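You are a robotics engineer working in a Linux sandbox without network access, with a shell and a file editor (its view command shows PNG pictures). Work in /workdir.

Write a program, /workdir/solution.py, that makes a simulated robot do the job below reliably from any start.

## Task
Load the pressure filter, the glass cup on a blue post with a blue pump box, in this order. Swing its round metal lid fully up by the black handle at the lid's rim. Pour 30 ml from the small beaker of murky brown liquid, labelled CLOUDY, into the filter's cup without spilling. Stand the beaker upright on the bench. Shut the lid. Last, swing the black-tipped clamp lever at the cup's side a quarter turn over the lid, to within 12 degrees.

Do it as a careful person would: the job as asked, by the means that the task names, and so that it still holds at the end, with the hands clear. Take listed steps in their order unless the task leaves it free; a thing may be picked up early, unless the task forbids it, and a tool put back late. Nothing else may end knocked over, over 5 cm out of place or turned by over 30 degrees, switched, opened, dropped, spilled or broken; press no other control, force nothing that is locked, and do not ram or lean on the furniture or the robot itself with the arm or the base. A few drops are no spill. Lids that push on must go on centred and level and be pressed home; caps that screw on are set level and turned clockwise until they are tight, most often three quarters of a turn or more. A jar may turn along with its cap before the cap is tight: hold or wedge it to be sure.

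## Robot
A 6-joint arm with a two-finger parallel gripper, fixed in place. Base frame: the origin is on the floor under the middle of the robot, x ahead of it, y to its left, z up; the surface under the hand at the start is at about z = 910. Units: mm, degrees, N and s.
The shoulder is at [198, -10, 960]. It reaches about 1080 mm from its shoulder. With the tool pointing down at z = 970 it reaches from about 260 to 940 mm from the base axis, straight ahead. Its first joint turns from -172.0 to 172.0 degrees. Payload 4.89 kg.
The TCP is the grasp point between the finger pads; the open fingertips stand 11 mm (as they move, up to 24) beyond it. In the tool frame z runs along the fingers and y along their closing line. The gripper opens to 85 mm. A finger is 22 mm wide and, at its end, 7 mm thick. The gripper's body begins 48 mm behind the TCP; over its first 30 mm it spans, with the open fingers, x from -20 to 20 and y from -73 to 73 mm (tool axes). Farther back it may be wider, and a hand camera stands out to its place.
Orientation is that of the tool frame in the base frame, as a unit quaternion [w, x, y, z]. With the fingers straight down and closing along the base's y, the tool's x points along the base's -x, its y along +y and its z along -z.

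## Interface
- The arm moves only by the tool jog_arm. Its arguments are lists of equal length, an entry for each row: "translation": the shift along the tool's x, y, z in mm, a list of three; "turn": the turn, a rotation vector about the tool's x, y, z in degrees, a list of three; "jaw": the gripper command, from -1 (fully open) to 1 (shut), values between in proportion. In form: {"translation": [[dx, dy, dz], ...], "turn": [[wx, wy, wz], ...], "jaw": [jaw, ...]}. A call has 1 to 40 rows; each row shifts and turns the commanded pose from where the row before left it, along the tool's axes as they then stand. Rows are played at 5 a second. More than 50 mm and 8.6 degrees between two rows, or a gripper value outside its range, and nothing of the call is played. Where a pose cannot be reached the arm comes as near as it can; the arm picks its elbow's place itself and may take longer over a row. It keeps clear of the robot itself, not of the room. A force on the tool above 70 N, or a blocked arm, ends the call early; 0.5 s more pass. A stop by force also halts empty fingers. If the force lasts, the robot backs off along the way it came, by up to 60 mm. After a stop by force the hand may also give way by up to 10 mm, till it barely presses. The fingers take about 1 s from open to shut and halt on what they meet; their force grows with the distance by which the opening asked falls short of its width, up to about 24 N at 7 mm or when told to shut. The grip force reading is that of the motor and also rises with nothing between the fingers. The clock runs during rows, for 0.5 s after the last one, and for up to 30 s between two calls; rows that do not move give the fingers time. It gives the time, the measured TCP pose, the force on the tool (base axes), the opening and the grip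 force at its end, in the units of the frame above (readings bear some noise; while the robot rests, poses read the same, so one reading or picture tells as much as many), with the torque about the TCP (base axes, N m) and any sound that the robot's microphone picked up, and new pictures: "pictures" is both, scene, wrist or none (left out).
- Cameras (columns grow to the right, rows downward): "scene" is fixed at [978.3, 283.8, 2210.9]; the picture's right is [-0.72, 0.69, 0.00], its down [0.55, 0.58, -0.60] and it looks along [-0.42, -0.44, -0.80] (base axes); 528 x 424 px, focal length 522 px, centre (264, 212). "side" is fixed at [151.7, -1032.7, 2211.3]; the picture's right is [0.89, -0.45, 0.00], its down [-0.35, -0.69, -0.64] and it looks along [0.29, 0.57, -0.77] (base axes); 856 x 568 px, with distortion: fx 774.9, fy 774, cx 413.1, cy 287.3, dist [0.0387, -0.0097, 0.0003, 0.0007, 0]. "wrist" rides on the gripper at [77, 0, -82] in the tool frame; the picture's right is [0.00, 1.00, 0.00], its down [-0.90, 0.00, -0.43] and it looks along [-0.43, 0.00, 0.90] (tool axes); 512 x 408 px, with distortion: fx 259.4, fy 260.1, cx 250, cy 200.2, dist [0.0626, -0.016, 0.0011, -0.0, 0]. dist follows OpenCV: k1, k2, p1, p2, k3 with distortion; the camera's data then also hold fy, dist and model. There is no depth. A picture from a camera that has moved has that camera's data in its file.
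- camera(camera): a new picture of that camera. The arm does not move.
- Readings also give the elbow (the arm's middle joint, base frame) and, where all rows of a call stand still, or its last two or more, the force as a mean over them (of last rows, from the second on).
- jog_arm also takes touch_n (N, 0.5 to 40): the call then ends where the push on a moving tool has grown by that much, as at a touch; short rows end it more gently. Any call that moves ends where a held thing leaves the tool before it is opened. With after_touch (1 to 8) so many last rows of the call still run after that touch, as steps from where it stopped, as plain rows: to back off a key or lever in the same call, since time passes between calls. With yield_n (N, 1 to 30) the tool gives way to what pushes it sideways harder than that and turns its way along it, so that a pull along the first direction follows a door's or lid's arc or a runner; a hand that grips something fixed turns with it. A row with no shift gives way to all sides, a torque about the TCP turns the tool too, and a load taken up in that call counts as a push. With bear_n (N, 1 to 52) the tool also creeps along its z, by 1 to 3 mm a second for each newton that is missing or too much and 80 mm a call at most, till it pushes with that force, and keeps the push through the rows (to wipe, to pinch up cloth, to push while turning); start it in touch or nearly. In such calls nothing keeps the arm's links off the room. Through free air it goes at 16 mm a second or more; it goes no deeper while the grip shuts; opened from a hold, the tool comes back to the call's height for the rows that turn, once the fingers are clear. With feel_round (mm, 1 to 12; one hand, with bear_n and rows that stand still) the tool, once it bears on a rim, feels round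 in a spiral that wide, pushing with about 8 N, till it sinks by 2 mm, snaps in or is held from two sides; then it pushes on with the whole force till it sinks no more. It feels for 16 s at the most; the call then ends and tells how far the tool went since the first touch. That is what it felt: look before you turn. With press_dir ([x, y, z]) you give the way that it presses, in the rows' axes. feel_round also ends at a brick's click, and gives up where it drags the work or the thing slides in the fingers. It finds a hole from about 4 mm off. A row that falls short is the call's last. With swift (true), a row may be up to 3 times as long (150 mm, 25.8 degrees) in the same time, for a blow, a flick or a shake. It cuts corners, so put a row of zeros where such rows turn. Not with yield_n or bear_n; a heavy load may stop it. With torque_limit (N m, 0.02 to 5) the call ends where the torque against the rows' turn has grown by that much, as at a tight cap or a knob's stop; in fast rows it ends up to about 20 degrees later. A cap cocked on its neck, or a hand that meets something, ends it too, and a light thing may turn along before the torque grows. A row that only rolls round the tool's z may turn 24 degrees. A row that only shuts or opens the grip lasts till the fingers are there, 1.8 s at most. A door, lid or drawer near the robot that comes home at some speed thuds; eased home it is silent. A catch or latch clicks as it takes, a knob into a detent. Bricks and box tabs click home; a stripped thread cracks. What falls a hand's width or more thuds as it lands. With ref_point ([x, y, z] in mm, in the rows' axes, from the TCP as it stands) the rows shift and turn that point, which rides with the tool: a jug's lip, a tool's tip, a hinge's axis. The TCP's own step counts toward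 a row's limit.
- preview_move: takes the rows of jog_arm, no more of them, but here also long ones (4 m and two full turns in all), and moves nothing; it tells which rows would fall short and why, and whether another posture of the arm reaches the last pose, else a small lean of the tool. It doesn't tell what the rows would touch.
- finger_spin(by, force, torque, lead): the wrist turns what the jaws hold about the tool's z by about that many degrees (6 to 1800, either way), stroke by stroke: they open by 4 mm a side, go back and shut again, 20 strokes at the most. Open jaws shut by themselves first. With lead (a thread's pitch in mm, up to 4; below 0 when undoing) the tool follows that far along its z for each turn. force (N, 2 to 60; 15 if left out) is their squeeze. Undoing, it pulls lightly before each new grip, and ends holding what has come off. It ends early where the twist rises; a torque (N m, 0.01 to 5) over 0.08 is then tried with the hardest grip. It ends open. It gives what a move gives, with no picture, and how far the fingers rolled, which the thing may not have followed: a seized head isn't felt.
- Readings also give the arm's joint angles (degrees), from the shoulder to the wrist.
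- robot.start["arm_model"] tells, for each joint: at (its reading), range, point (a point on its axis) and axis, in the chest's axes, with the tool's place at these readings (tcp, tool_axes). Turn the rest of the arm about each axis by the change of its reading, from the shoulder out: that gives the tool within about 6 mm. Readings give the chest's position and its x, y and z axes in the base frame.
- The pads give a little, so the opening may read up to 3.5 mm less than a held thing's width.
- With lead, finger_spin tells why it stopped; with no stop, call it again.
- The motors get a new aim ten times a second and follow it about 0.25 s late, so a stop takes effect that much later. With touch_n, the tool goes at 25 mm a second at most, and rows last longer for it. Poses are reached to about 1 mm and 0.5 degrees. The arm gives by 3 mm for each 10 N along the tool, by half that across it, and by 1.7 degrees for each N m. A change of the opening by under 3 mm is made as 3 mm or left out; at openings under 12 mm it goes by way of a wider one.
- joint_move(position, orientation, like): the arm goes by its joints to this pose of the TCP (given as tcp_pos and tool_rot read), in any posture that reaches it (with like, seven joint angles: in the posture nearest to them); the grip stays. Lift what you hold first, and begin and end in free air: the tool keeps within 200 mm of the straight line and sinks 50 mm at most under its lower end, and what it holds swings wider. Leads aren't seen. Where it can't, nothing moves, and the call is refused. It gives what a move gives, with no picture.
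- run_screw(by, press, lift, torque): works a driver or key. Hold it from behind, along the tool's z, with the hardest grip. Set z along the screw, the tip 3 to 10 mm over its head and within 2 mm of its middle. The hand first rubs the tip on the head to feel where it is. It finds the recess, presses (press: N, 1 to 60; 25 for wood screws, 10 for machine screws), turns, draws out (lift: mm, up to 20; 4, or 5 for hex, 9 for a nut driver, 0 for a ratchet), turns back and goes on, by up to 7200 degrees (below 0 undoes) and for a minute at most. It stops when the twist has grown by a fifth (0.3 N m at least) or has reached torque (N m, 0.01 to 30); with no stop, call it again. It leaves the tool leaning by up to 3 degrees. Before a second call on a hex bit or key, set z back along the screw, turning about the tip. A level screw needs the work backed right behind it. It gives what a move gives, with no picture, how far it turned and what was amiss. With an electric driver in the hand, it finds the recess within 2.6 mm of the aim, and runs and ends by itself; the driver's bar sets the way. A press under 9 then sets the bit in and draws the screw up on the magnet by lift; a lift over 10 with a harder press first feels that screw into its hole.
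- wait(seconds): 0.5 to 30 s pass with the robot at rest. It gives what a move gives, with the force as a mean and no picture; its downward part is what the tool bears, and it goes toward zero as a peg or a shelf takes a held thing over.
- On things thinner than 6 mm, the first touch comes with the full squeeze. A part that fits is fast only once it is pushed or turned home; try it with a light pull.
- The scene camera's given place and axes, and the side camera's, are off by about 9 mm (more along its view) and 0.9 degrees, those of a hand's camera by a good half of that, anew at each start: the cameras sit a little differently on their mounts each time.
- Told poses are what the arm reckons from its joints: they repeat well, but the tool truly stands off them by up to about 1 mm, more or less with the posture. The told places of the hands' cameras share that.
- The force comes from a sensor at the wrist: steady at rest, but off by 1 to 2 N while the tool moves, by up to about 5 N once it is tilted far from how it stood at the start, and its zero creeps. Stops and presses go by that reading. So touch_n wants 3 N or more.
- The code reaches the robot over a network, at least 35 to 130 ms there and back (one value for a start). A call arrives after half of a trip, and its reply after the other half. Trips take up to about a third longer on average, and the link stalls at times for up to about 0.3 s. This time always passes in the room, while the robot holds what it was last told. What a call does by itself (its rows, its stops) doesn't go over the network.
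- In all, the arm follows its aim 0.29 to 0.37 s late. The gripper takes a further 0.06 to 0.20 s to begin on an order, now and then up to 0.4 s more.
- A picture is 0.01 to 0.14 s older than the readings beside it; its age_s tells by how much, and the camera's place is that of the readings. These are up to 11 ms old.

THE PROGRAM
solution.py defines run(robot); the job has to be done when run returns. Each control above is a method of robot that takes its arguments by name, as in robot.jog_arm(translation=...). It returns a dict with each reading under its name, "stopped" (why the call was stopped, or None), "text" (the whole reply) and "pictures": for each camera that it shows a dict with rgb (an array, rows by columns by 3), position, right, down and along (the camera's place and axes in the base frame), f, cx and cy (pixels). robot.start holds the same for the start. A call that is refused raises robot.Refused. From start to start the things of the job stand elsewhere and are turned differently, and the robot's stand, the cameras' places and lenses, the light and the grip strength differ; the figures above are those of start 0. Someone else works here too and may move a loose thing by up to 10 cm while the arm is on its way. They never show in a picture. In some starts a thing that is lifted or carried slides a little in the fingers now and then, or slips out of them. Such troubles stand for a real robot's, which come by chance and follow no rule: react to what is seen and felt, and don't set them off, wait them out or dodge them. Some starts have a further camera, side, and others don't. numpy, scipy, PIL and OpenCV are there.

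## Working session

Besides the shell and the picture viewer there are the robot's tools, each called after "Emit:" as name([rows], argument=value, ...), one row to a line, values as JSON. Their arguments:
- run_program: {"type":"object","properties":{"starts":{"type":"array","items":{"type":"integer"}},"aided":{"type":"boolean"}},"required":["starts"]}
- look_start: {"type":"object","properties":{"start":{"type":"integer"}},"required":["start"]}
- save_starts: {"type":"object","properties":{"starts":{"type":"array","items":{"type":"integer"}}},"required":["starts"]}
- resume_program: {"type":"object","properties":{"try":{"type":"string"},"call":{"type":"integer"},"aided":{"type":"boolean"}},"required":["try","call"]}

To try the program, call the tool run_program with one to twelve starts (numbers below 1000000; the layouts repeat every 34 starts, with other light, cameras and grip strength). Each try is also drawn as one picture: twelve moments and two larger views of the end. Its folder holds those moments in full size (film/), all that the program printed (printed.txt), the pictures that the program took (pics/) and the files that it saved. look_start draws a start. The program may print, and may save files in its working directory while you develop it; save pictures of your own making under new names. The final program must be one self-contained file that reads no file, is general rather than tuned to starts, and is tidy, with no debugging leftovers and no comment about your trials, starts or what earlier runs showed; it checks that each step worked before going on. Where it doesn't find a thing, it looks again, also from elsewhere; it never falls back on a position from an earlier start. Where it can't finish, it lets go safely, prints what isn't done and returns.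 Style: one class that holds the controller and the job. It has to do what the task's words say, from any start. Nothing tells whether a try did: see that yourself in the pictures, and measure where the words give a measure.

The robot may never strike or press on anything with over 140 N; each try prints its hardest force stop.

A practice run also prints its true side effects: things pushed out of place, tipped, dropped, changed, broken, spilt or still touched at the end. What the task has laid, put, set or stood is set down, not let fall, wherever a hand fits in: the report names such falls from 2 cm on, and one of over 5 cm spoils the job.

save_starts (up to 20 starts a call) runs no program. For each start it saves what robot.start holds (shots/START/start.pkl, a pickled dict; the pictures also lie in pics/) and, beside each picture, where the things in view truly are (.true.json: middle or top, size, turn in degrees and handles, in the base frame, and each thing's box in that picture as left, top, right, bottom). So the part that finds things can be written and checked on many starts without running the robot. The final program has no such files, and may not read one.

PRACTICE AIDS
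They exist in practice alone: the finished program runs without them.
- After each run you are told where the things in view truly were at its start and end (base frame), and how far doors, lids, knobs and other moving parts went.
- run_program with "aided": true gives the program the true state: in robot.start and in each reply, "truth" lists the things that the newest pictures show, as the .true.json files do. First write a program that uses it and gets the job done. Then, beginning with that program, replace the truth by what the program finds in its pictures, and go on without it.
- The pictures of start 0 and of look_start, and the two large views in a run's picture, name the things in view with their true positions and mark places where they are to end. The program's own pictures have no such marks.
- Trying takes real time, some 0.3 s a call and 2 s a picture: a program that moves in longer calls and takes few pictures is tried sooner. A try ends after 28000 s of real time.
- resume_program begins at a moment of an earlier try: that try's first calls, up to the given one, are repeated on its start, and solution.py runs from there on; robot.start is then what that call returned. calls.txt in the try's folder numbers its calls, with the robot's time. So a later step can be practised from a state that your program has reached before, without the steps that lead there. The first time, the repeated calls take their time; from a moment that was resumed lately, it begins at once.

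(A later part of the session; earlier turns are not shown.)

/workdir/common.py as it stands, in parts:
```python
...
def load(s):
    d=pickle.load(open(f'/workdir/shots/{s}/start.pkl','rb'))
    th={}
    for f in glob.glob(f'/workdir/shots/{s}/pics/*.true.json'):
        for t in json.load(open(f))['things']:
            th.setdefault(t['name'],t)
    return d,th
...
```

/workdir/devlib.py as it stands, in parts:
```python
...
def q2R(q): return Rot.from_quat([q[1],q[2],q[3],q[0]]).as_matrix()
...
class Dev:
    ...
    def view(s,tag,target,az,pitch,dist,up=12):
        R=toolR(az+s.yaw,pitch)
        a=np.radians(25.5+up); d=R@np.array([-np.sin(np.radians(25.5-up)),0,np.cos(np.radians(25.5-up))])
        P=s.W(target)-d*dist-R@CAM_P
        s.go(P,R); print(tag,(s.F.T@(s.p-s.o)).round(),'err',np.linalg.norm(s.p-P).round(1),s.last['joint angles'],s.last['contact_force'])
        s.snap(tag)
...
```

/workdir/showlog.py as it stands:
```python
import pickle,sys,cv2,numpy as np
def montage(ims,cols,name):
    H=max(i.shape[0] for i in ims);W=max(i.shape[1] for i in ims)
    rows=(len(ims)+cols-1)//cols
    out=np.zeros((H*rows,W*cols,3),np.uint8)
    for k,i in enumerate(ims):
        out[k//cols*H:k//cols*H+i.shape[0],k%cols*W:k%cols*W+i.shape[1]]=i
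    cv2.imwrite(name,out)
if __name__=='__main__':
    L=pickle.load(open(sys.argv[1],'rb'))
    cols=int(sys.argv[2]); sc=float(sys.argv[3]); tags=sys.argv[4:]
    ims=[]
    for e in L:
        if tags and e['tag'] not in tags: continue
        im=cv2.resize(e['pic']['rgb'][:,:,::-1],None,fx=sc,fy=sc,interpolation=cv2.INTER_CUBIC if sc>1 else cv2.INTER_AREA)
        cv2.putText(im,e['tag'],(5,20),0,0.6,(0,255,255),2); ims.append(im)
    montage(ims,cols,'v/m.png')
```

View /workdir/v/m.png

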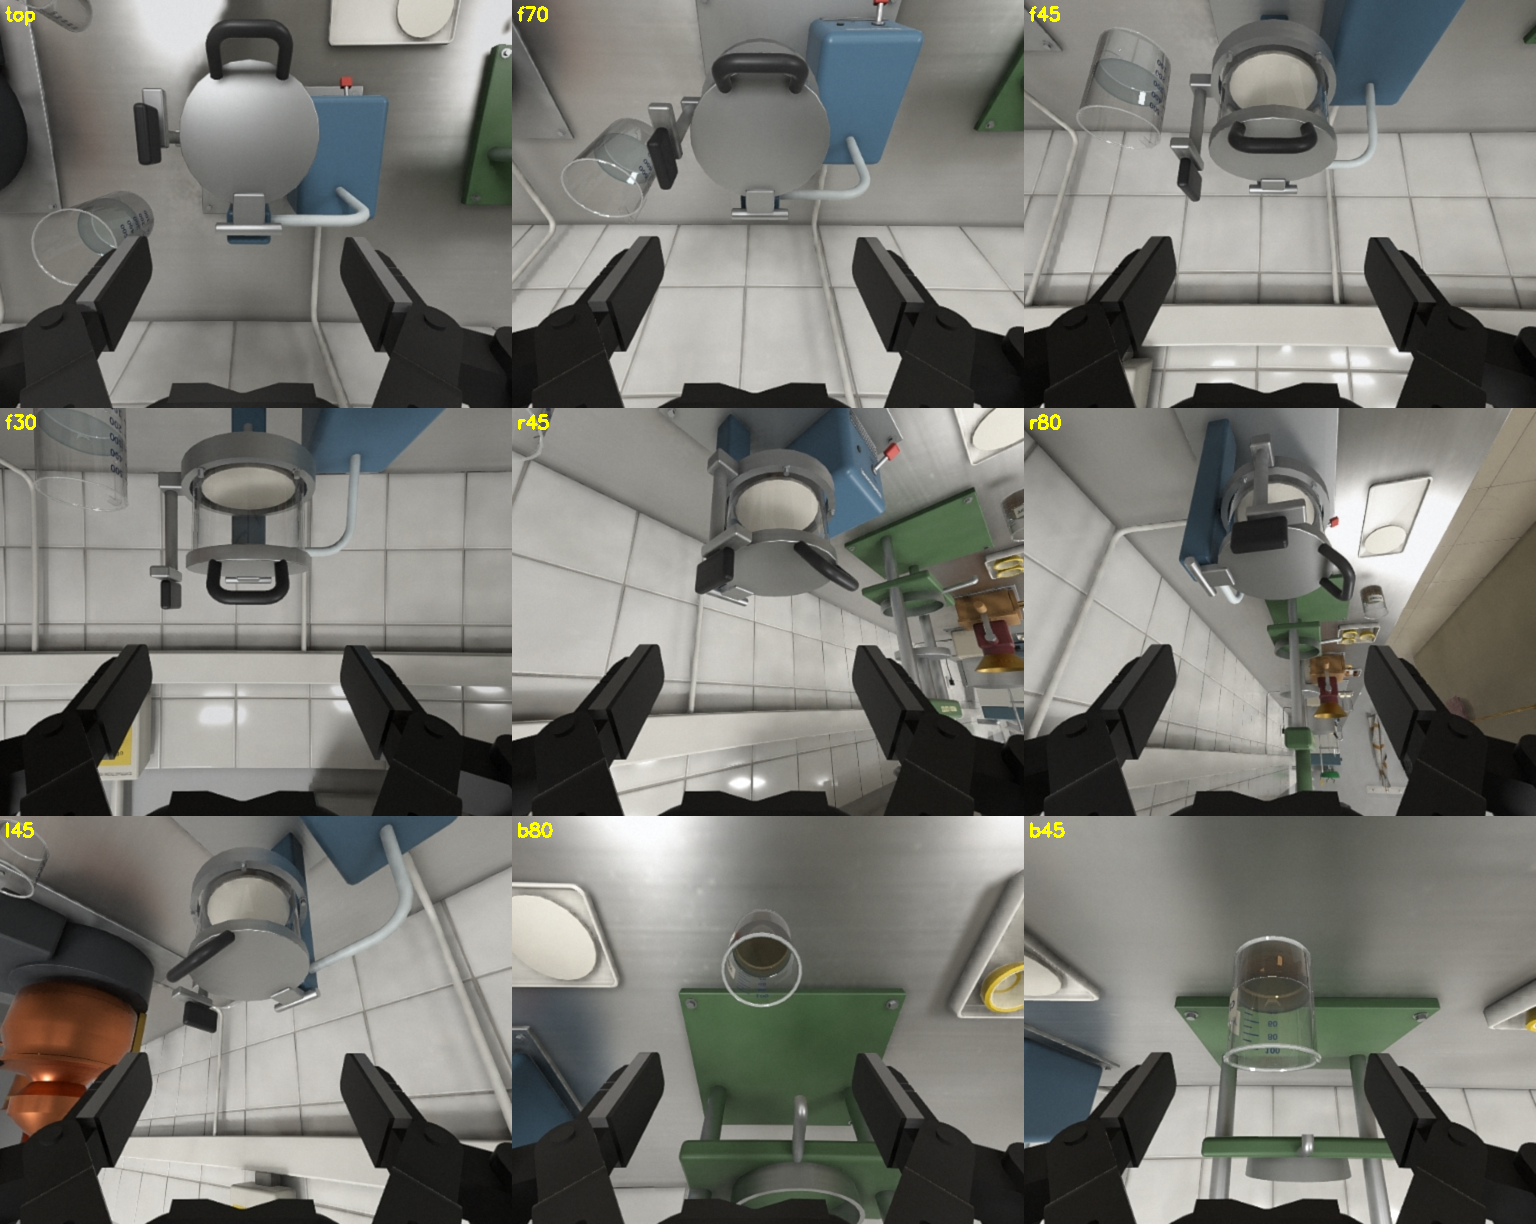

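```bash
cd /workdir; cat > geo.py <<'E'
import numpy as np,cv2,pickle
from devlib import Rz
def K(p): return np.array([[p['f'],0,p['cx']],[0,p.get('fy',p['f']),p['cy']],[0,0,1.]])
def D(p): return np.array(p['dist'],float) if p.get('dist') is not None else np.zeros(5)
def Rc(p):
    M=np.array([p['right'],p['down'],p['along']],float);u,_,v=np.linalg.svd(M);return u@v
def proj(p,X):
    X=np.atleast_2d(np.array(X,float));c=(X-p['position'])@Rc(p).T
    x,y=c[:,0]/c[:,2],c[:,1]/c[:,2];k1,k2,p1,p2,k3=D(p);r=x*x+y*y;g=1+k1*r+k2*r*r
    return np.c_[p['f']*(x*g+2*p1*x*y+p2*(r+2*x*x))+p['cx'],p.get('fy',p['f'])*(y*g+p1*(r+2*y*y)+2*p2*x*y)+p['cy']]
def ray(p,uv):
    n=cv2.undistortPoints(np.array(uv,float).reshape(-1,1,2),K(p),D(p)).reshape(-1,2)
    d=np.c_[n,np.ones(len(n))]@Rc(p);return d/np.linalg.norm(d,axis=1)[:,None]
def tri(obs):
    A=np.zeros((3,3));b=np.zeros(3)
    for p,uv in obs:
        d=ray(p,[uv])[0];M=np.eye(3)-np.outer(d,d);A+=M;b+=M@p['position']
    X=np.linalg.solve(A,b);return X,[np.linalg.norm(proj(p,X)[0]-uv).round(1) for p,uv in obs]
def crop(im,x0,y0,w,h,s,grid=20):
    c=cv2.resize(np.ascontiguousarray(im[y0:y0+h,x0:x0+w,::-1]),None,fx=s,fy=s,interpolation=cv2.INTER_CUBIC)
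    if grid:
        for x in range(-(-x0//grid)*grid,x0+w,grid):
            u=int((x-x0+.5)*s);cv2.line(c,(u,0),(u,6),(0,255,255),1);cv2.putText(c,str(x),(u-12,18),0,.35,(0,255,255),1)
        for y in range(-(-y0//grid)*grid,y0+h,grid):
            v=int((y-y0+.5)*s);cv2.line(c,(0,v),(6,v),(0,255,255),1);cv2.putText(c,str(y),(8,v+4),0,.35,(0,255,255),1)
    return c
E
python3 -c "
from geo import *
from showlog import montage
L={e['tag']:e for e in pickle.load(open('runs/003_start1/log.pkl','rb'))}
ims=[crop(L['top']['pic']['rgb'],120,10,260,240,3),crop(L['f30']['pic']['rgb'],130,0,260,240,3),crop(L['r80']['pic']['rgb'],130,0,260,240,3),crop(L['b45']['pic']['rgb'],170,105,173,160,4.5)]
montage(ims,2,'v/m.png')
"
```

```text
(no output)
```

View /workdir/v/m.png

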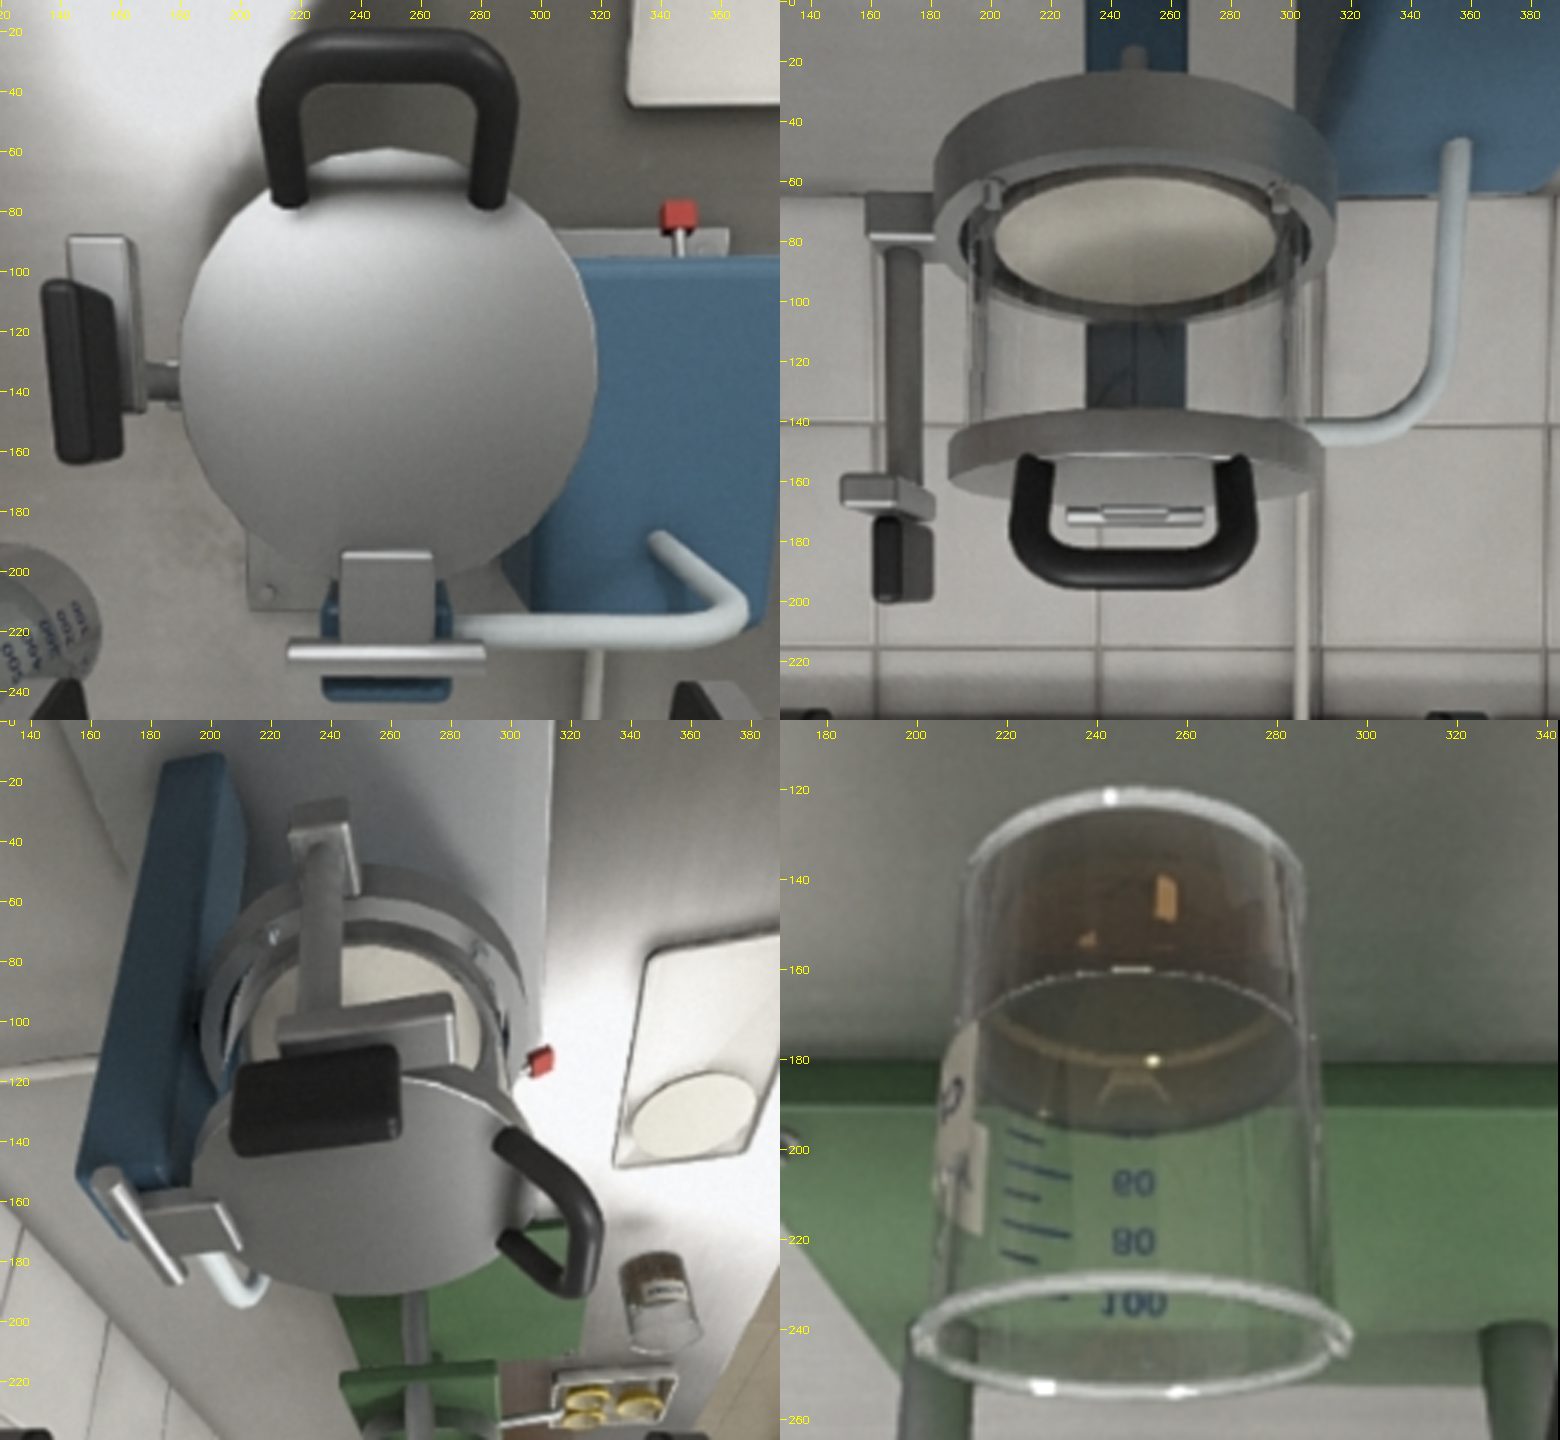

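```bash
cd /workdir; python3 -c "
from geo import *
from showlog import montage
L={e['tag']:e for e in pickle.load(open('runs/003_start1/log.pkl','rb'))}
ims=[cv2.resize(crop(L[t]['pic']['rgb'],*b,3),None,fx=1,fy=1) for t,b in [('top_far',(200,40,260,230)),('f70b',(170,0,260,230)),('r45',(170,0,260,230)),('l45',(160,0,260,230))]]
montage(ims,2,'v/m.png')
"
```

```text
(no output)
```

View /workdir/v/m.png

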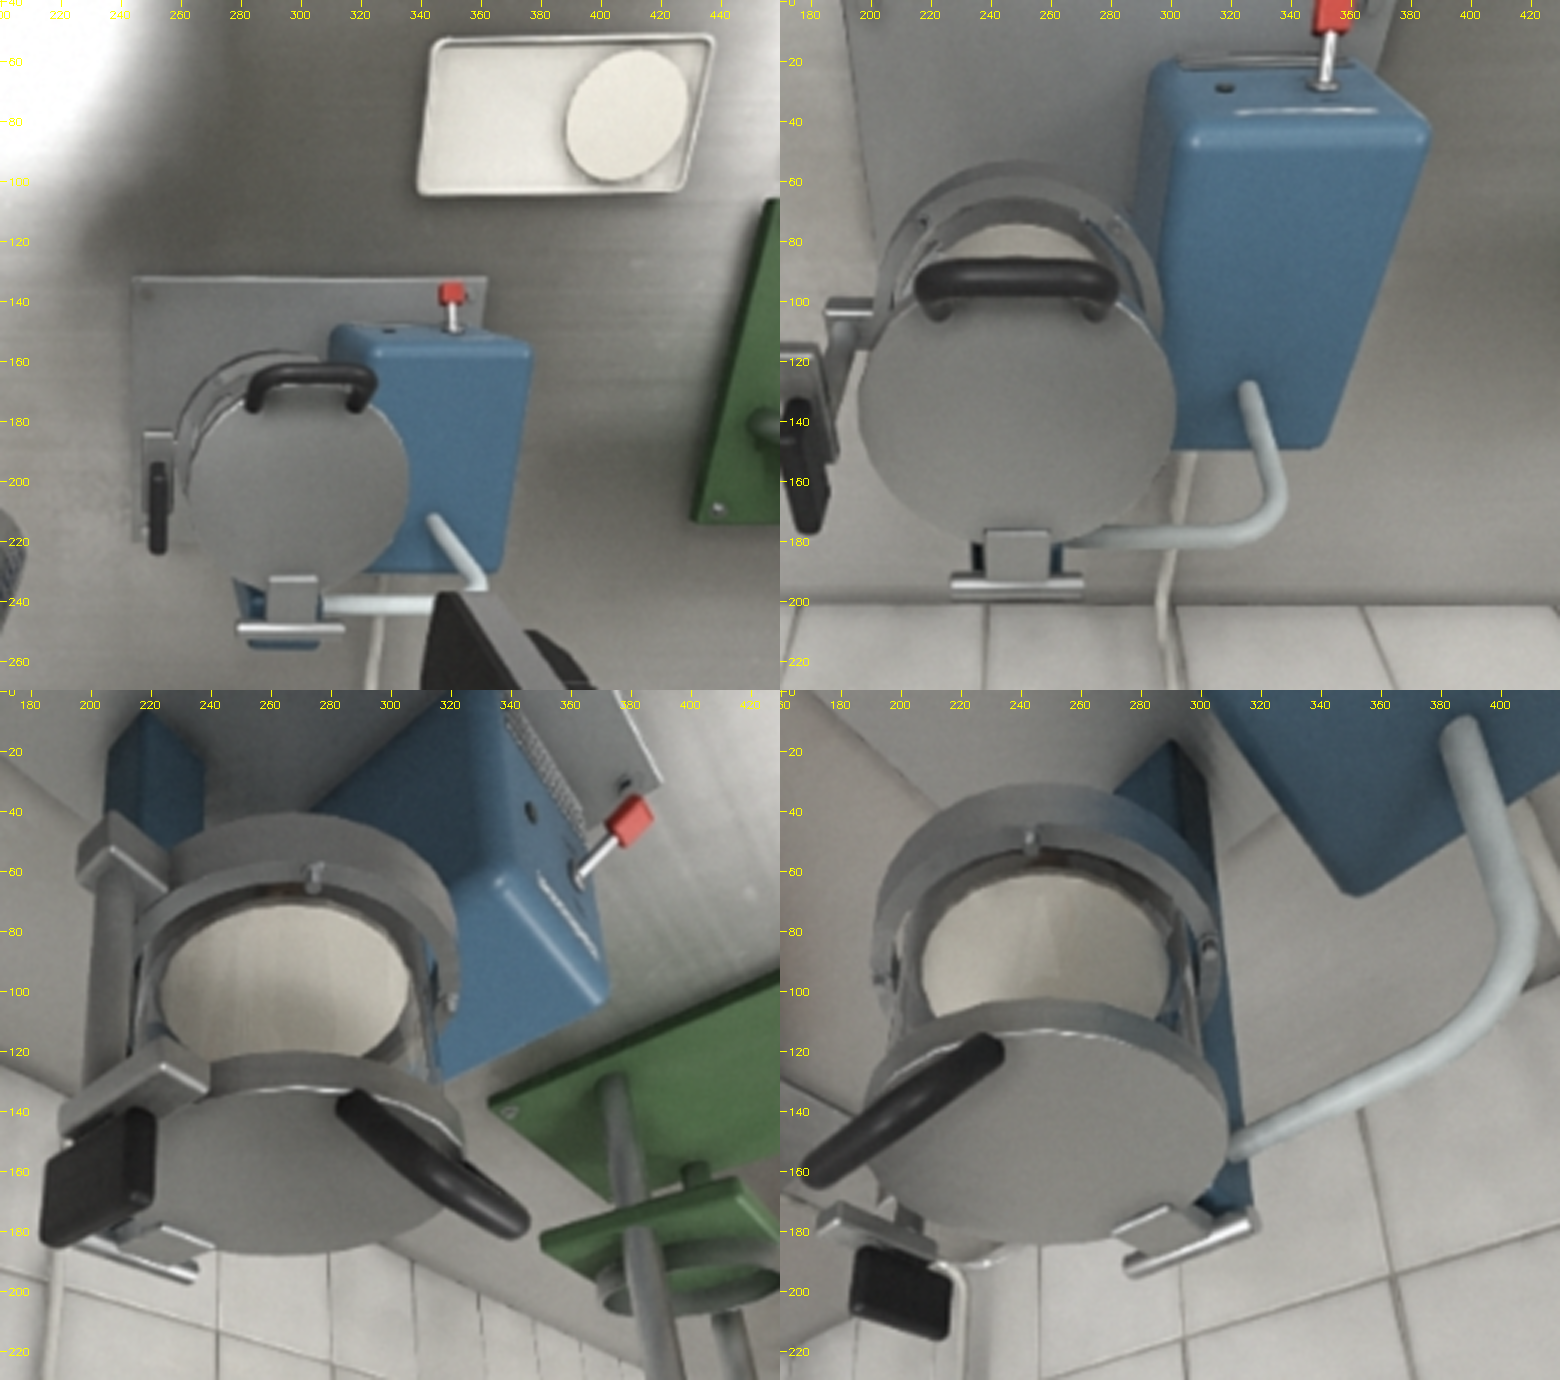

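```bash
cd /workdir; cat > ba0.py <<'E'
from geo import *
from scipy.optimize import least_squares
from scipy.spatial.transform import Rotation as Rot
L={e['tag']:e for e in pickle.load(open('runs/003_start1/log.pkl','rb'))}
pan={'top':(120,10,0,0),'f30':(130,0,780,0),'r80':(130,0,0,720),'top_far':(200,40,0,0),'f70b':(170,0,780,0),'r45':(170,0,0,690),'l45':(160,0,780,690)}
def px(t,u,v):
    x0,y0,ox,oy=pan[t];return (x0+(u-ox)/3-.5,y0+(v-oy)/3-.5)
obs={'red':{'top':(678,213),'r80':(541,1060),'top_far':(452,293),'r45':(630,820)},
'pinL':{'top':(288,653),'f30':(1067,516),'r80':(104,1173),'top_far':(238,628),'f70b':(951,585),'l45':(1128,1268)},
'pinR':{'top':(485,652),'f30':(1203,516),'r80':(180,1280),'top_far':(345,628),'f70b':(1083,586),'r45':(196,1275),'l45':(1256,1220)},
'hose':{'top':(657,540),'f30':(1457,145),'top_far':(433,520),'f70b':(1249,388),'l45':(1460,728)},
'footL':{'top':(290,200),'f30':(1036,460),'r80':(506,1137),'top_far':(253,405),'f70b':(940,312),'r45':(350,1102)},
'footR':{'top':(488,202),'f30':(1233,460),'r80':(508,1240),'top_far':(355,405),'f70b':(1096,312),'l45':(992,1046)},
}
def cal(p,c):
    R=Rc(p);q=dict(p);q['position']=p['position']+R.T@c[:3];M=Rot.from_rotvec(np.radians(c[3:])).as_matrix().T@R;q['right'],q['down'],q['along']=M;return q
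names=list(obs);o=np.array([620,230,0.])
X0=np.array([tri([(L[t]['pic'],px(t,*uv)) for t,uv in obs[n].items()])[0] for n in names])
def res(x):
    c=x[:6];X=x[6:].reshape(-1,3);r=[c[:3]/5,c[3:]/.6]
    for n,P in zip(names,X):
        for t,uv in obs[n].items(): r.append((proj(cal(L[t]['pic'],c),P)[0]-px(t,*uv))/.7)
    return np.concatenate(r)
s=least_squares(res,np.r_[np.zeros(6),X0.ravel()],loss='soft_l1')
c=s.x[:6]
if __name__=='__main__':
    print(c.round(2),np.abs(s.fun).mean())
    for n,P in zip(names,s.x[6:].reshape(-1,3)):print(n,(P-o).round(1))
    def T(**k):
        X,e=tri([(cal(L[t]['pic'],c),px(t,*uv)) for t,uv in k.items()]);return (X-o).round(1),e
    print('clamp top',T(top=(62,372),top_far=(158,513),r80=(318,1135),r45=(85,1205)))
    print('box top front right',T(top_far=(530,347),f70b=(1428,127),r45=(606,995)))
    print('box top front left',T(f70b=(1193,140),r45=(498,882)))
    print('box top back right',T(top_far=(500,570),f70b=(1323,447),top=(765,628)))
    print('box top back left',T(l45=(1355,895),f30=(1300,195)))
    print('plate front right',T(top_far=(487,277),r45=(662,782),top=(728,230)))
    print('press base near',T(top_far=(693,522),r45=(488,1103)))
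    def Z(t,u,v,z):
        p=cal(L[t]['pic'],c);d=ray(p,[px(t,u,v)])[0];return (p['position']+d*(z-p['position'][2])/d[2]-o).round(1)
    print('plate',Z('top_far',132,277,914),Z('top_far',133,542,914))
    print('lid',[Z('top',u,v,1150) for u,v in [(388,148),(180,370),(598,370)]])
    print('handle',[Z('top',u,v,1174) for u,v in [(388,28),(388,82),(258,100),(518,100)]])
    print('clamp',[Z('top',u,v,1182) for u,v in [(42,282),(75,282),(58,463),(90,463)]],[Z('top',u,v,1160) for u,v in [(68,237),(125,237),(140,412)]])
    print('post',[Z('top',u,v,1143) for u,v in [(322,700),(450,700),(322,585)]],[Z('r80',u,v,914) for u,v in [(165,765),(220,753),(245,830)]])
    print('tray',[Z('top_far',u,v,918) for u,v in [(432,40),(713,35),(417,193),(685,192)]])
E
python3 ba0.py
```

```text
[ 0.22  7.07 -1.24  0.1   0.27 -0.08] 0.6818287867809326
red [-73.5 125.7 968.4]
pinL [  68.7  -25.6 1150.2]
pinR [  67.4   25.2 1151.7]
hose [  60.5  111.8 1023.9]
footL [ -39.   -22.1 1149.9]
footR [ -39.    22.5 1149.6]
clamp top (array([ 1.0000e-01, -6.4500e+01,  1.1795e+03]), [np.float64(1.0), np.float64(0.6), np.float64(2.9), np.float64(3.2)])
box top front right (array([ -45.5,  157.6, 1016.5]), [np.float64(0.3), np.float64(0.3), np.float64(0.3)])
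box top front left (array([ -42.8,   68.1, 1019.1]), [np.float64(0.3), np.float64(0.4)])
box top back right (array([  98.4,  159.8, 1017.2]), [np.float64(0.6), np.float64(0.3), np.float64(0.6)])
box top back left (array([  93.1,   65.5, 1023.8]), [np.float64(1.4), np.float64(1.3)])
plate front right (array([-79.2, 169.6, 913.8]), [np.float64(0.2), np.float64(0.2), np.float64(0.1)])
press base near (array([101.6, 349.7, 912.7]), [np.float64(0.5), np.float64(0.5)])
plate [-79.9 -79.2 914. ] [120.9 -79.2 914. ]
lid [array([-4.95e+01, -3.00e-01,  1.15e+03]), array([  -1.9,  -49.5, 1150. ]), array([  -2.3,   49.5, 1150. ])]
handle [array([-6.260e+01, -2.000e-01,  1.174e+03]), array([-5.380e+01, -2.000e-01,  1.174e+03]), array([ -50.6,  -25.1, 1174. ]), array([ -50.8,   24.7, 1174. ])]
clamp [array([ -16.5,  -66.2, 1182. ]), array([ -16.6,  -59.9, 1182. ]), array([  17.6,  -66.4, 1182. ]), array([  17.6,  -60.1, 1182. ])] [array([ -28.7,  -69. , 1160. ]), array([ -28.9,  -56.8, 1160. ]), array([   7.7,  -56.4, 1160. ])]
post [array([  83.6,  -17.8, 1143. ]), array([  83.4,   16.8, 1143. ]), array([  51.8,  -17.3, 1143. ])] [array([ 84.7, -15.5, 914. ]), array([ 59.9, -15.9, 914. ]), array([ 58.8,  15.2, 914. ])]
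tray [array([-223.7,  111.7,  918. ]), array([-223.9,  285.2,  918. ]), array([-134.3,  113.3,  918. ]), array([-133. ,  289.2,  918. ])]
```

```bash
cd /workdir; python3 -c "
from ba0 import *
from devlib import q2R
from showlog import montage
e=L['f30'];p=cal(e['pic'],c);R=q2R(e['last']['tool_rot']);t=np.array(e['last']['tcp_pos'])
print(R.T@(e['pic']['position']-t), (Rc(e['pic'])@R).round(4))
for k in ['top','b45','r80']:
    f=L[k];print(q2R(f['last']['tool_rot']).T@(f['pic']['position']-np.array(f['last']['tcp_pos'])),(Rc(f['pic'])@q2R(f['last']['tool_rot'])).round(4).ravel())
im=(255*(p['rgb']/255.)**.55).astype(np.uint8)
big=crop(im,0,208,512,200,3)
for s in(-1,1):
  for x in(-11,11):
    for y in(42.6,49.6):
      for z in (11,-26.5):
        u=proj(p,t+R@[x,s*y,z])[0];cv2.circle(big,(int((u[0]+.5)*3),int((u[1]-208+.5)*3)),2,(0,0,255),-1)
cv2.imwrite('v/m.png',big)
"
```

```text
[ 76.52796097   0.65459487 -81.22347379] [[ 1.700e-03  1.000e+00 -6.000e-04]
 [-9.018e-01  1.200e-03 -4.322e-01]
 [-4.322e-01  1.300e-03  9.018e-01]]
[ 76.52206113   0.54135546 -81.36701478] [ 7.000e-04  1.000e+00  2.400e-03 -9.023e-01  1.700e-03 -4.311e-01
 -4.311e-01 -1.900e-03  9.023e-01]
[ 76.50345279   0.19864228 -81.11819927] [ 1.200e-03  1.000e+00 -1.100e-03 -9.022e-01  6.000e-04 -4.313e-01
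 -4.313e-01  1.500e-03  9.022e-01]
[ 7.66479793e+01 -1.47075215e-02 -8.12122962e+01] [ 1.400e-03  1.000e+00  9.000e-04 -9.034e-01  1.600e-03 -4.288e-01
 -4.288e-01 -2.000e-04  9.034e-01]
```

View /workdir/v/m.png

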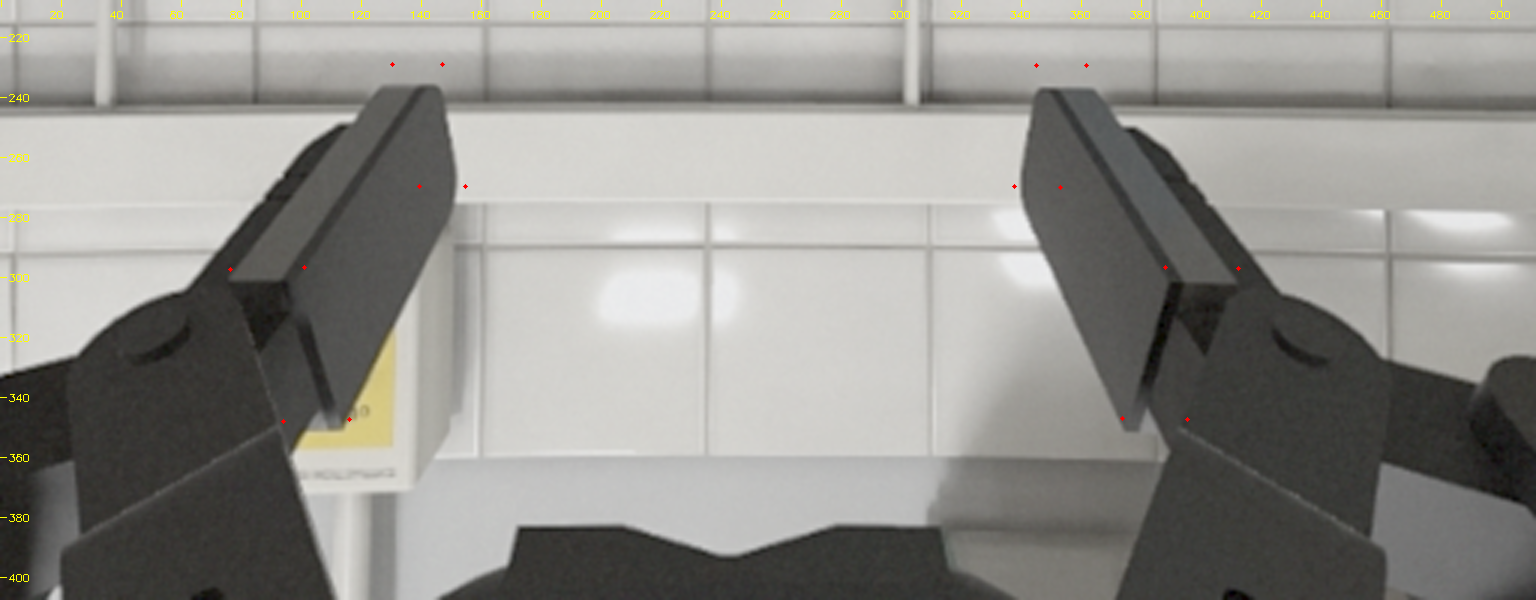

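```bash
cd /workdir
cat > p_0head.py <<'E'
"""Load the pressure filter: open its lid, pour in 30 ml from the beaker, shut and clamp it.

Units are mm, degrees, N and ml.  A pose is a 4 x 4 matrix.  The filter's frame has its origin on
the bench under the middle of the cup, x towards the lid's hinge, y towards the pump box and z up.
"""
import cv2
import numpy as np
from scipy.optimize import brentq, least_squares
from scipy.spatial.transform import Rotation


def pose(shift=(0, 0, 0), turn=(0, 0, 0)):
    """The pose with this position and rotation vector."""
    matrix = np.eye(4)
    matrix[:3, :3] = Rotation.from_rotvec(np.array(turn, float), degrees=True).as_matrix()
    matrix[:3, 3] = shift
    return matrix


def turn_of(matrix):
    """The rotation vector of a pose."""
    return Rotation.from_matrix(matrix[:3, :3]).as_rotvec(degrees=True)


def about(point, turn):
    """The motion that turns about an axis through this point."""
    return pose(point, turn) @ pose(-np.array(point, float))


def apply(matrix, points):
    return np.asarray(points, float) @ matrix[:3, :3].T + matrix[:3, 3]


def unit(vectors):
    return vectors / np.maximum(np.linalg.norm(vectors, axis=-1, keepdims=True), 1e-9)


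def hand(point, heading, pitch, roll=0.0):
    """The tool at a point, pointing `pitch` below level; with no roll its camera is underneath."""
    return (pose(point, (0, 0, heading)) @ pose(turn=(0, 90 + pitch, 0))
            @ pose(turn=(0, 0, roll)))


def circle(radius, height, count=48):
    """Points and tangents of a level circle about the z axis."""
    angle = np.linspace(0, 2 * np.pi, count, endpoint=False)
    cos, sin, zero = np.cos(angle), np.sin(angle), np.zeros(count)
    return np.c_[radius * cos, radius * sin, zero + height], np.c_[-sin, cos, zero]


def box(low, high, rounding=0.0, look=None):
    """A solid is a box, swollen by `radius` in its own x and y and by `rounding` all round."""
    low, high = np.array(low, float), np.array(high, float)
    return dict(pose=pose((low + high) / 2), half=(high - low) / 2 - rounding, radius=0.0,
                rounding=rounding, look=look)


def drum(x, y, bottom, top, radius, look=None):
    return dict(pose=pose((x, y, (bottom + top) / 2)), half=np.array([0, 0, (top - bottom) / 2]),
                radius=radius, rounding=0.0, look=look)


def rod(start, end, radius, look=None):
    start, end = np.array(start, float), np.array(end, float)
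    frame = pose((start + end) / 2)
    frame[:3, :3] = Rotation.align_vectors([end - start], [[0, 0, 1]])[0].as_matrix()
    return dict(pose=frame, half=np.array([0, 0, np.linalg.norm(end - start) / 2]), radius=0.0,
                rounding=radius, look=look)


def moved(matrix, solids):
    return [dict(solid, pose=matrix @ solid["pose"]) for solid in solids]


def distance(points, solids):
    """The signed distance from each point to the nearest of the solids."""
    nearest = np.full(points.shape[:-1], np.inf)
    for solid in solids:
        over = np.abs((points - solid["pose"][:3, 3]) @ solid["pose"][:3, :3]) - solid["half"]
        x, y, z = over[..., 0], over[..., 1], over[..., 2]
        flat = (np.hypot(np.maximum(x, 0), np.maximum(y, 0)) + np.minimum(np.maximum(x, y), 0)
                - solid["radius"])
        full = np.hypot(np.maximum(flat, 0), np.maximum(z, 0)) + np.minimum(np.maximum(flat, z), 0)
        nearest = np.minimum(nearest, full - solid["rounding"])
    return nearest


def hidden(points, eye, solids):
    """Which of the points have a solid between them and the eye."""
    steps = np.r_[np.arange(1.5, 20, 1.5), np.arange(20, 260, 4)]
    towards = unit(eye - points)
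    return distance(points[:, None] + towards[:, None] * steps[:, None], solids).min(1) < -0.3


def outline(solids, eye, spacing=4.0):
    """The visible edges of the solids that have a look: points, outward directions and looks."""
    found = []
    for solid in (s for s in solids if s["look"]):
        half, frame, lines = solid["half"], solid["pose"], []
        for axis in np.flatnonzero(half > 0):
            count = int(np.clip(2 * half[axis] / spacing, 2, 16))
            along = np.eye(3)[axis]
            run = np.linspace(-1, 1, 2 * count + 1)[1::2, None] * along * half[axis]
            corners = {tuple(half * (1 - along) * np.roll([0, a, b], axis) + 0.0)
                       for a in (-1, 1) for b in (-1, 1)}
            lines += [(run + corner, np.tile(along, (count, 1)),
                       solid["radius"] + solid["rounding"]) for corner in corners]
        if solid["radius"]:
            lines += [(*circle(solid["radius"], z), 0.0) for z in (-half[2], half[2])]
        for points, tangents, radius in lines:
            points, tangents = apply(frame, points), tangents @ frame[:3, :3].T
            sight = points - eye
            across = unit(np.cross(tangents, sight))
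            lean = radius / np.linalg.norm(np.cross(tangents, sight), axis=1, keepdims=True)
            back = unit(np.cross(tangents, across))
            for side in (-1, 1):
                out = side * across * np.sqrt(1 - lean ** 2) + back * lean
                rim = points + radius * out
                free = ~hidden(rim + out, eye, solids) & (distance(rim + out, solids) > 0.3)
                free &= ~hidden(rim + 0.1 * out, eye, solids)
                found += [(p, o, solid["look"]) for p, o in zip(rim[free], out[free])]
    points, outward, looks = zip(*found) if found else ((), (), ())
    return np.reshape(points, (-1, 3)), np.reshape(outward, (-1, 3)), np.array(looks, str)


def project(view, eye, points):
    """The pixels of the points for this picture's lens at the pose `eye`; NaN behind it."""
    local = (np.asarray(points, float) - eye[:3, 3]) @ eye[:3, :3]
    depth = np.where(local[..., 2] > 1, local[..., 2], np.nan)
    x, y = local[..., 0] / depth, local[..., 1] / depth
    k1, k2, p1, p2, k3 = view["dist"]
    r2 = np.minimum(x * x + y * y, 3.0)
    gain = 1 + r2 * (k1 + r2 * (k2 + r2 * k3))
    return np.stack([x * gain + 2 * p1 * x * y + p2 * (r2 + 2 * x * x),
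                     y * gain + p1 * (r2 + 2 * y * y) + 2 * p2 * x * y],
                    -1) * view["focal"] + view["centre"]


def sample(image, pixels):
    """The image's values at the pixels; NaN outside it."""
    flat = np.nan_to_num(pixels.reshape(-1, 2), nan=-9.0).clip(-9, 9999).astype(np.float32)
    count = len(flat)
    flat = np.pad(flat, ((0, 1024 - count % 1024), (0, 0))).reshape(-1, 1024, 2)
    values = cv2.remap(image, flat, None, cv2.INTER_LINEAR, borderValue=(np.nan,) * 4)
    return values.reshape(-1, *image.shape[2:])[:count].reshape(pixels.shape[:-1] + image.shape[2:])
E
cat > fit0.py <<'E'
exec(open('p_0head.py').read())
import pickle,sys
from showlog import montage
from devlib import q2R
def mkview(e):
    p=e['pic'];E=np.eye(4);u,_,v=np.linalg.svd(np.array([p['right'],p['down'],p['along']]).T);E[:3,:3]=u@v;E[:3,3]=p['position']
    T=np.eye(4);T[:3,:3]=q2R(e['last']['tool_rot']);T[:3,3]=e['last']['tcp_pos']
    f=p['rgb'].astype(np.float32);lg=np.log(cv2.GaussianBlur(f,(0,0),.7)+12)
    return dict(rgb=p['rgb'],eye=E,tool=T,focal=np.array([p['f'],p.get('fy',p['f'])]),centre=np.array([p['cx'],p['cy']]),dist=np.array(p.get('dist',np.zeros(5))),img=cv2.GaussianBlur(f,(0,0),.7),log=lg,tag=e['tag'])
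P0=dict(lr=49.3,lz0=230,lz1=240,hr=4.3,hx=-57.5,hz=264,hy=16,fx=-39,fy=22,kx=-53,kz=258,ky=22,cx=17,cy0=-66.5,cy1=-59.5,cz0=252,cz1=272,
 bx0=-48,bx1=100,by0=65,by1=160,bz=112,br=7,px0=58,px1=85,py=16.5,pz=233,rr=54,rz0=156,rz1=174,padr=38,padz=176)
def model(P):
    g=type('o',(),P)
    S=[drum(0,0,g.lz0,g.lz1,g.lr,'any'),rod((g.hx,-g.hy,g.hz),(g.hx,g.hy,g.hz),g.hr,'dark')]
    for s in(-1,1): S+=[rod((g.fx,s*g.fy,240),(g.kx,s*g.ky,g.kz),g.hr,'dark'),rod((g.hx,s*g.hy,g.hz),(g.kx,s*g.ky,g.kz),g.hr)]
    S+=[box((-g.cx,g.cy0,g.cz0),(g.cx,g.cy1,g.cz1),2,'dark'),box((-29,-69,242),(8,-57,250)),drum(0,-63,160,245,6),box((-8,-71,158),(8,-50,170)),
        box((g.bx0,g.by0,4),(g.bx1,g.by1,g.bz),g.br,'blue'),box((g.px0,-g.py,4),(g.px1,g.py,g.pz),3,'blue'),drum(0,0,g.rz0,g.rz1,g.rr),drum(0,0,g.padz-.2,g.padz,g.padr,'pale'),
        rod((68,-23,240),(68,23,240),3),box((43,-11,236),(68,11,243)),rod((60,112,112),(66,100,210),5),rod((66,100,210),(70,17,215),5)]
    return S
def measure(v,eye,pts,out,looks,reach):
    uv=project(v,eye,pts);n=project(v,eye,pts+.2*out)-uv;n=unit(n)
    s=np.arange(-reach-1,reach+1.01,.5)
    prof=sample(v['img'],uv[:,None]+n[:,None]*s[:,None])
    g=(prof[:,4:]-prof[:,:-4]);s=s[2:-2];gray=g.mean(2)
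    sc=np.select([looks[:,None]=='dark',looks[:,None]=='pale',looks[:,None]=='blue'],[gray,-gray,g[...,0]-g[...,2]],np.abs(g).mean(2))
    ok=np.isfinite(sc).all(1)&(uv[:,1]<232)
    sc=np.nan_to_num(sc);k=np.argmax(sc*np.exp(-.5*(s/reach)**2),1).clip(1,len(s)-2);i=np.arange(len(k))
    a,b,c=sc[i,k-1],sc[i,k],sc[i,k+1];off=s[k]+.25*np.clip((c-a)/np.maximum(2*b-a-c,1e-3),-2,2)
    ok&=b>8
    return ok,uv+n*off[:,None],n
if __name__=='__main__':
  L=[mkview(e) for e in pickle.load(open('runs/003_start1/log.pkl','rb')) if e['tag'][0]!='b']
  F=pose((620,230,910));c=np.array([.22,7.07,-1.24,.1,.27,-.08]);P=dict(P0)
  names=[k for k in P if k not in('hy','br','rr','rz0','rz1','kz')]
  def geom(P,eyeF): return outline(model(P),eyeF)
  for it,reach in enumerate([5,4,3,3,2.5]):
    rows=[];rhs=[]
    S=model(P)
    for v in L:
        eye=v['eye']@pose(c[:3],c[3:]);eF=np.linalg.inv(F)@eye
        pts,out,lk=outline(S,eF[:3,3]);ok,uv,n=measure(v,eF,pts,out,lk,reach)
        pts,out,uv,n=pts[ok],out[ok],uv[ok],n[ok];u0=project(v,eF,pts);r=((uv-u0)*n).sum(1);J=[]
        for j in range(6):
            d=np.zeros(6);d[j]=.1;J.append(((project(v,eF@pose(d[:3],d[3:]),pts)-u0)*n).sum(1)/.1)
        px=((project(v,eF,pts+.1*out)-u0)*n).sum(1)/.1
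        vis=[s for s in S if s['look']];q=pts+.5*out;d0=distance(q,vis)
        for k in names:
            Q=dict(P);Q[k]+=.05;J.append(-(distance(q,[s for s in model(Q) if s['look']])-d0)/.05*px)
        rows.append(np.array(J).T);rhs.append(r);v['dbg']=(u0,uv)
    J=np.vstack(rows);r=np.concatenate(rhs);w=1/(1+(r/1.)**2)
    pri=np.r_[[.02]*3,[2]*3,[.3]*len(names)]
    d=np.linalg.solve(J.T@(J*w[:,None])+np.diag(pri),J.T@(w*r));c=c+d[:6]
    for k,x in zip(names,d[6:]):P[k]=round(P[k]+x,2)
    print(len(r),np.median(np.abs(r)).round(2),c.round(2))
  print({k:float(x) for k,x in P.items()})
  ims=[]
  for v in L:
    if v['tag'] in('top','f30','r80','l45'):
        im=cv2.resize(v['rgb'][:240,130:390,::-1],None,fx=2.5,fy=2.5,interpolation=cv2.INTER_CUBIC)
        for a,b in zip(*v['dbg']):
            cv2.circle(im,tuple(((a-[130,0]+.5)*2.5).astype(int).tolist()),1,(0,0,255) if np.linalg.norm(a-b)>1 else (0,255,0),-1)
        ims.append(im)
  montage(ims,2,'v/m.png')
E
time python3 fit0.py
```

```text
2063 0.81 [ 0.26  7.2  -0.98  0.22  0.28 -0.16]
1983 0.42 [ 0.27  7.13 -0.97  0.21  0.29 -0.19]
1930 0.39 [ 0.33  7.04 -0.99  0.18  0.27 -0.2 ]
1920 0.38 [ 0.35  6.96 -0.93  0.16  0.27 -0.2 ]
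1891 0.37 [ 0.36  6.88 -0.89  0.13  0.26 -0.2 ]
{'lr': 49.8, 'lz0': 230.47, 'lz1': 239.91, 'hr': 4.28, 'hx': -57.91, 'hz': 264.43, 'hy': 16.0, 'fx': -39.89, 'fy': 22.1, 'kx': -53.13, 'kz': 258.0, 'ky': 21.95, 'cx': 17.41, 'cy0': -66.87, 'cy1': -59.32, 'cz0': 250.01, 'cz1': 272.41, 'bx0': -49.59, 'bx1': 98.37, 'by0': 62.01, 'by1': 159.38, 'bz': 114.09, 'br': 7.0, 'px0': 58.0, 'px1': 85.68, 'py': 17.83, 'pz': 232.2, 'rr': 54.0, 'rz0': 156.0, 'rz1': 174.0, 'padr': 37.88, 'padz': 176.53}<string>:117: RuntimeWarning: invalid value encountered in sqrt

real	0m12.113s
user	0m11.094s
sys	0m0.288s
```

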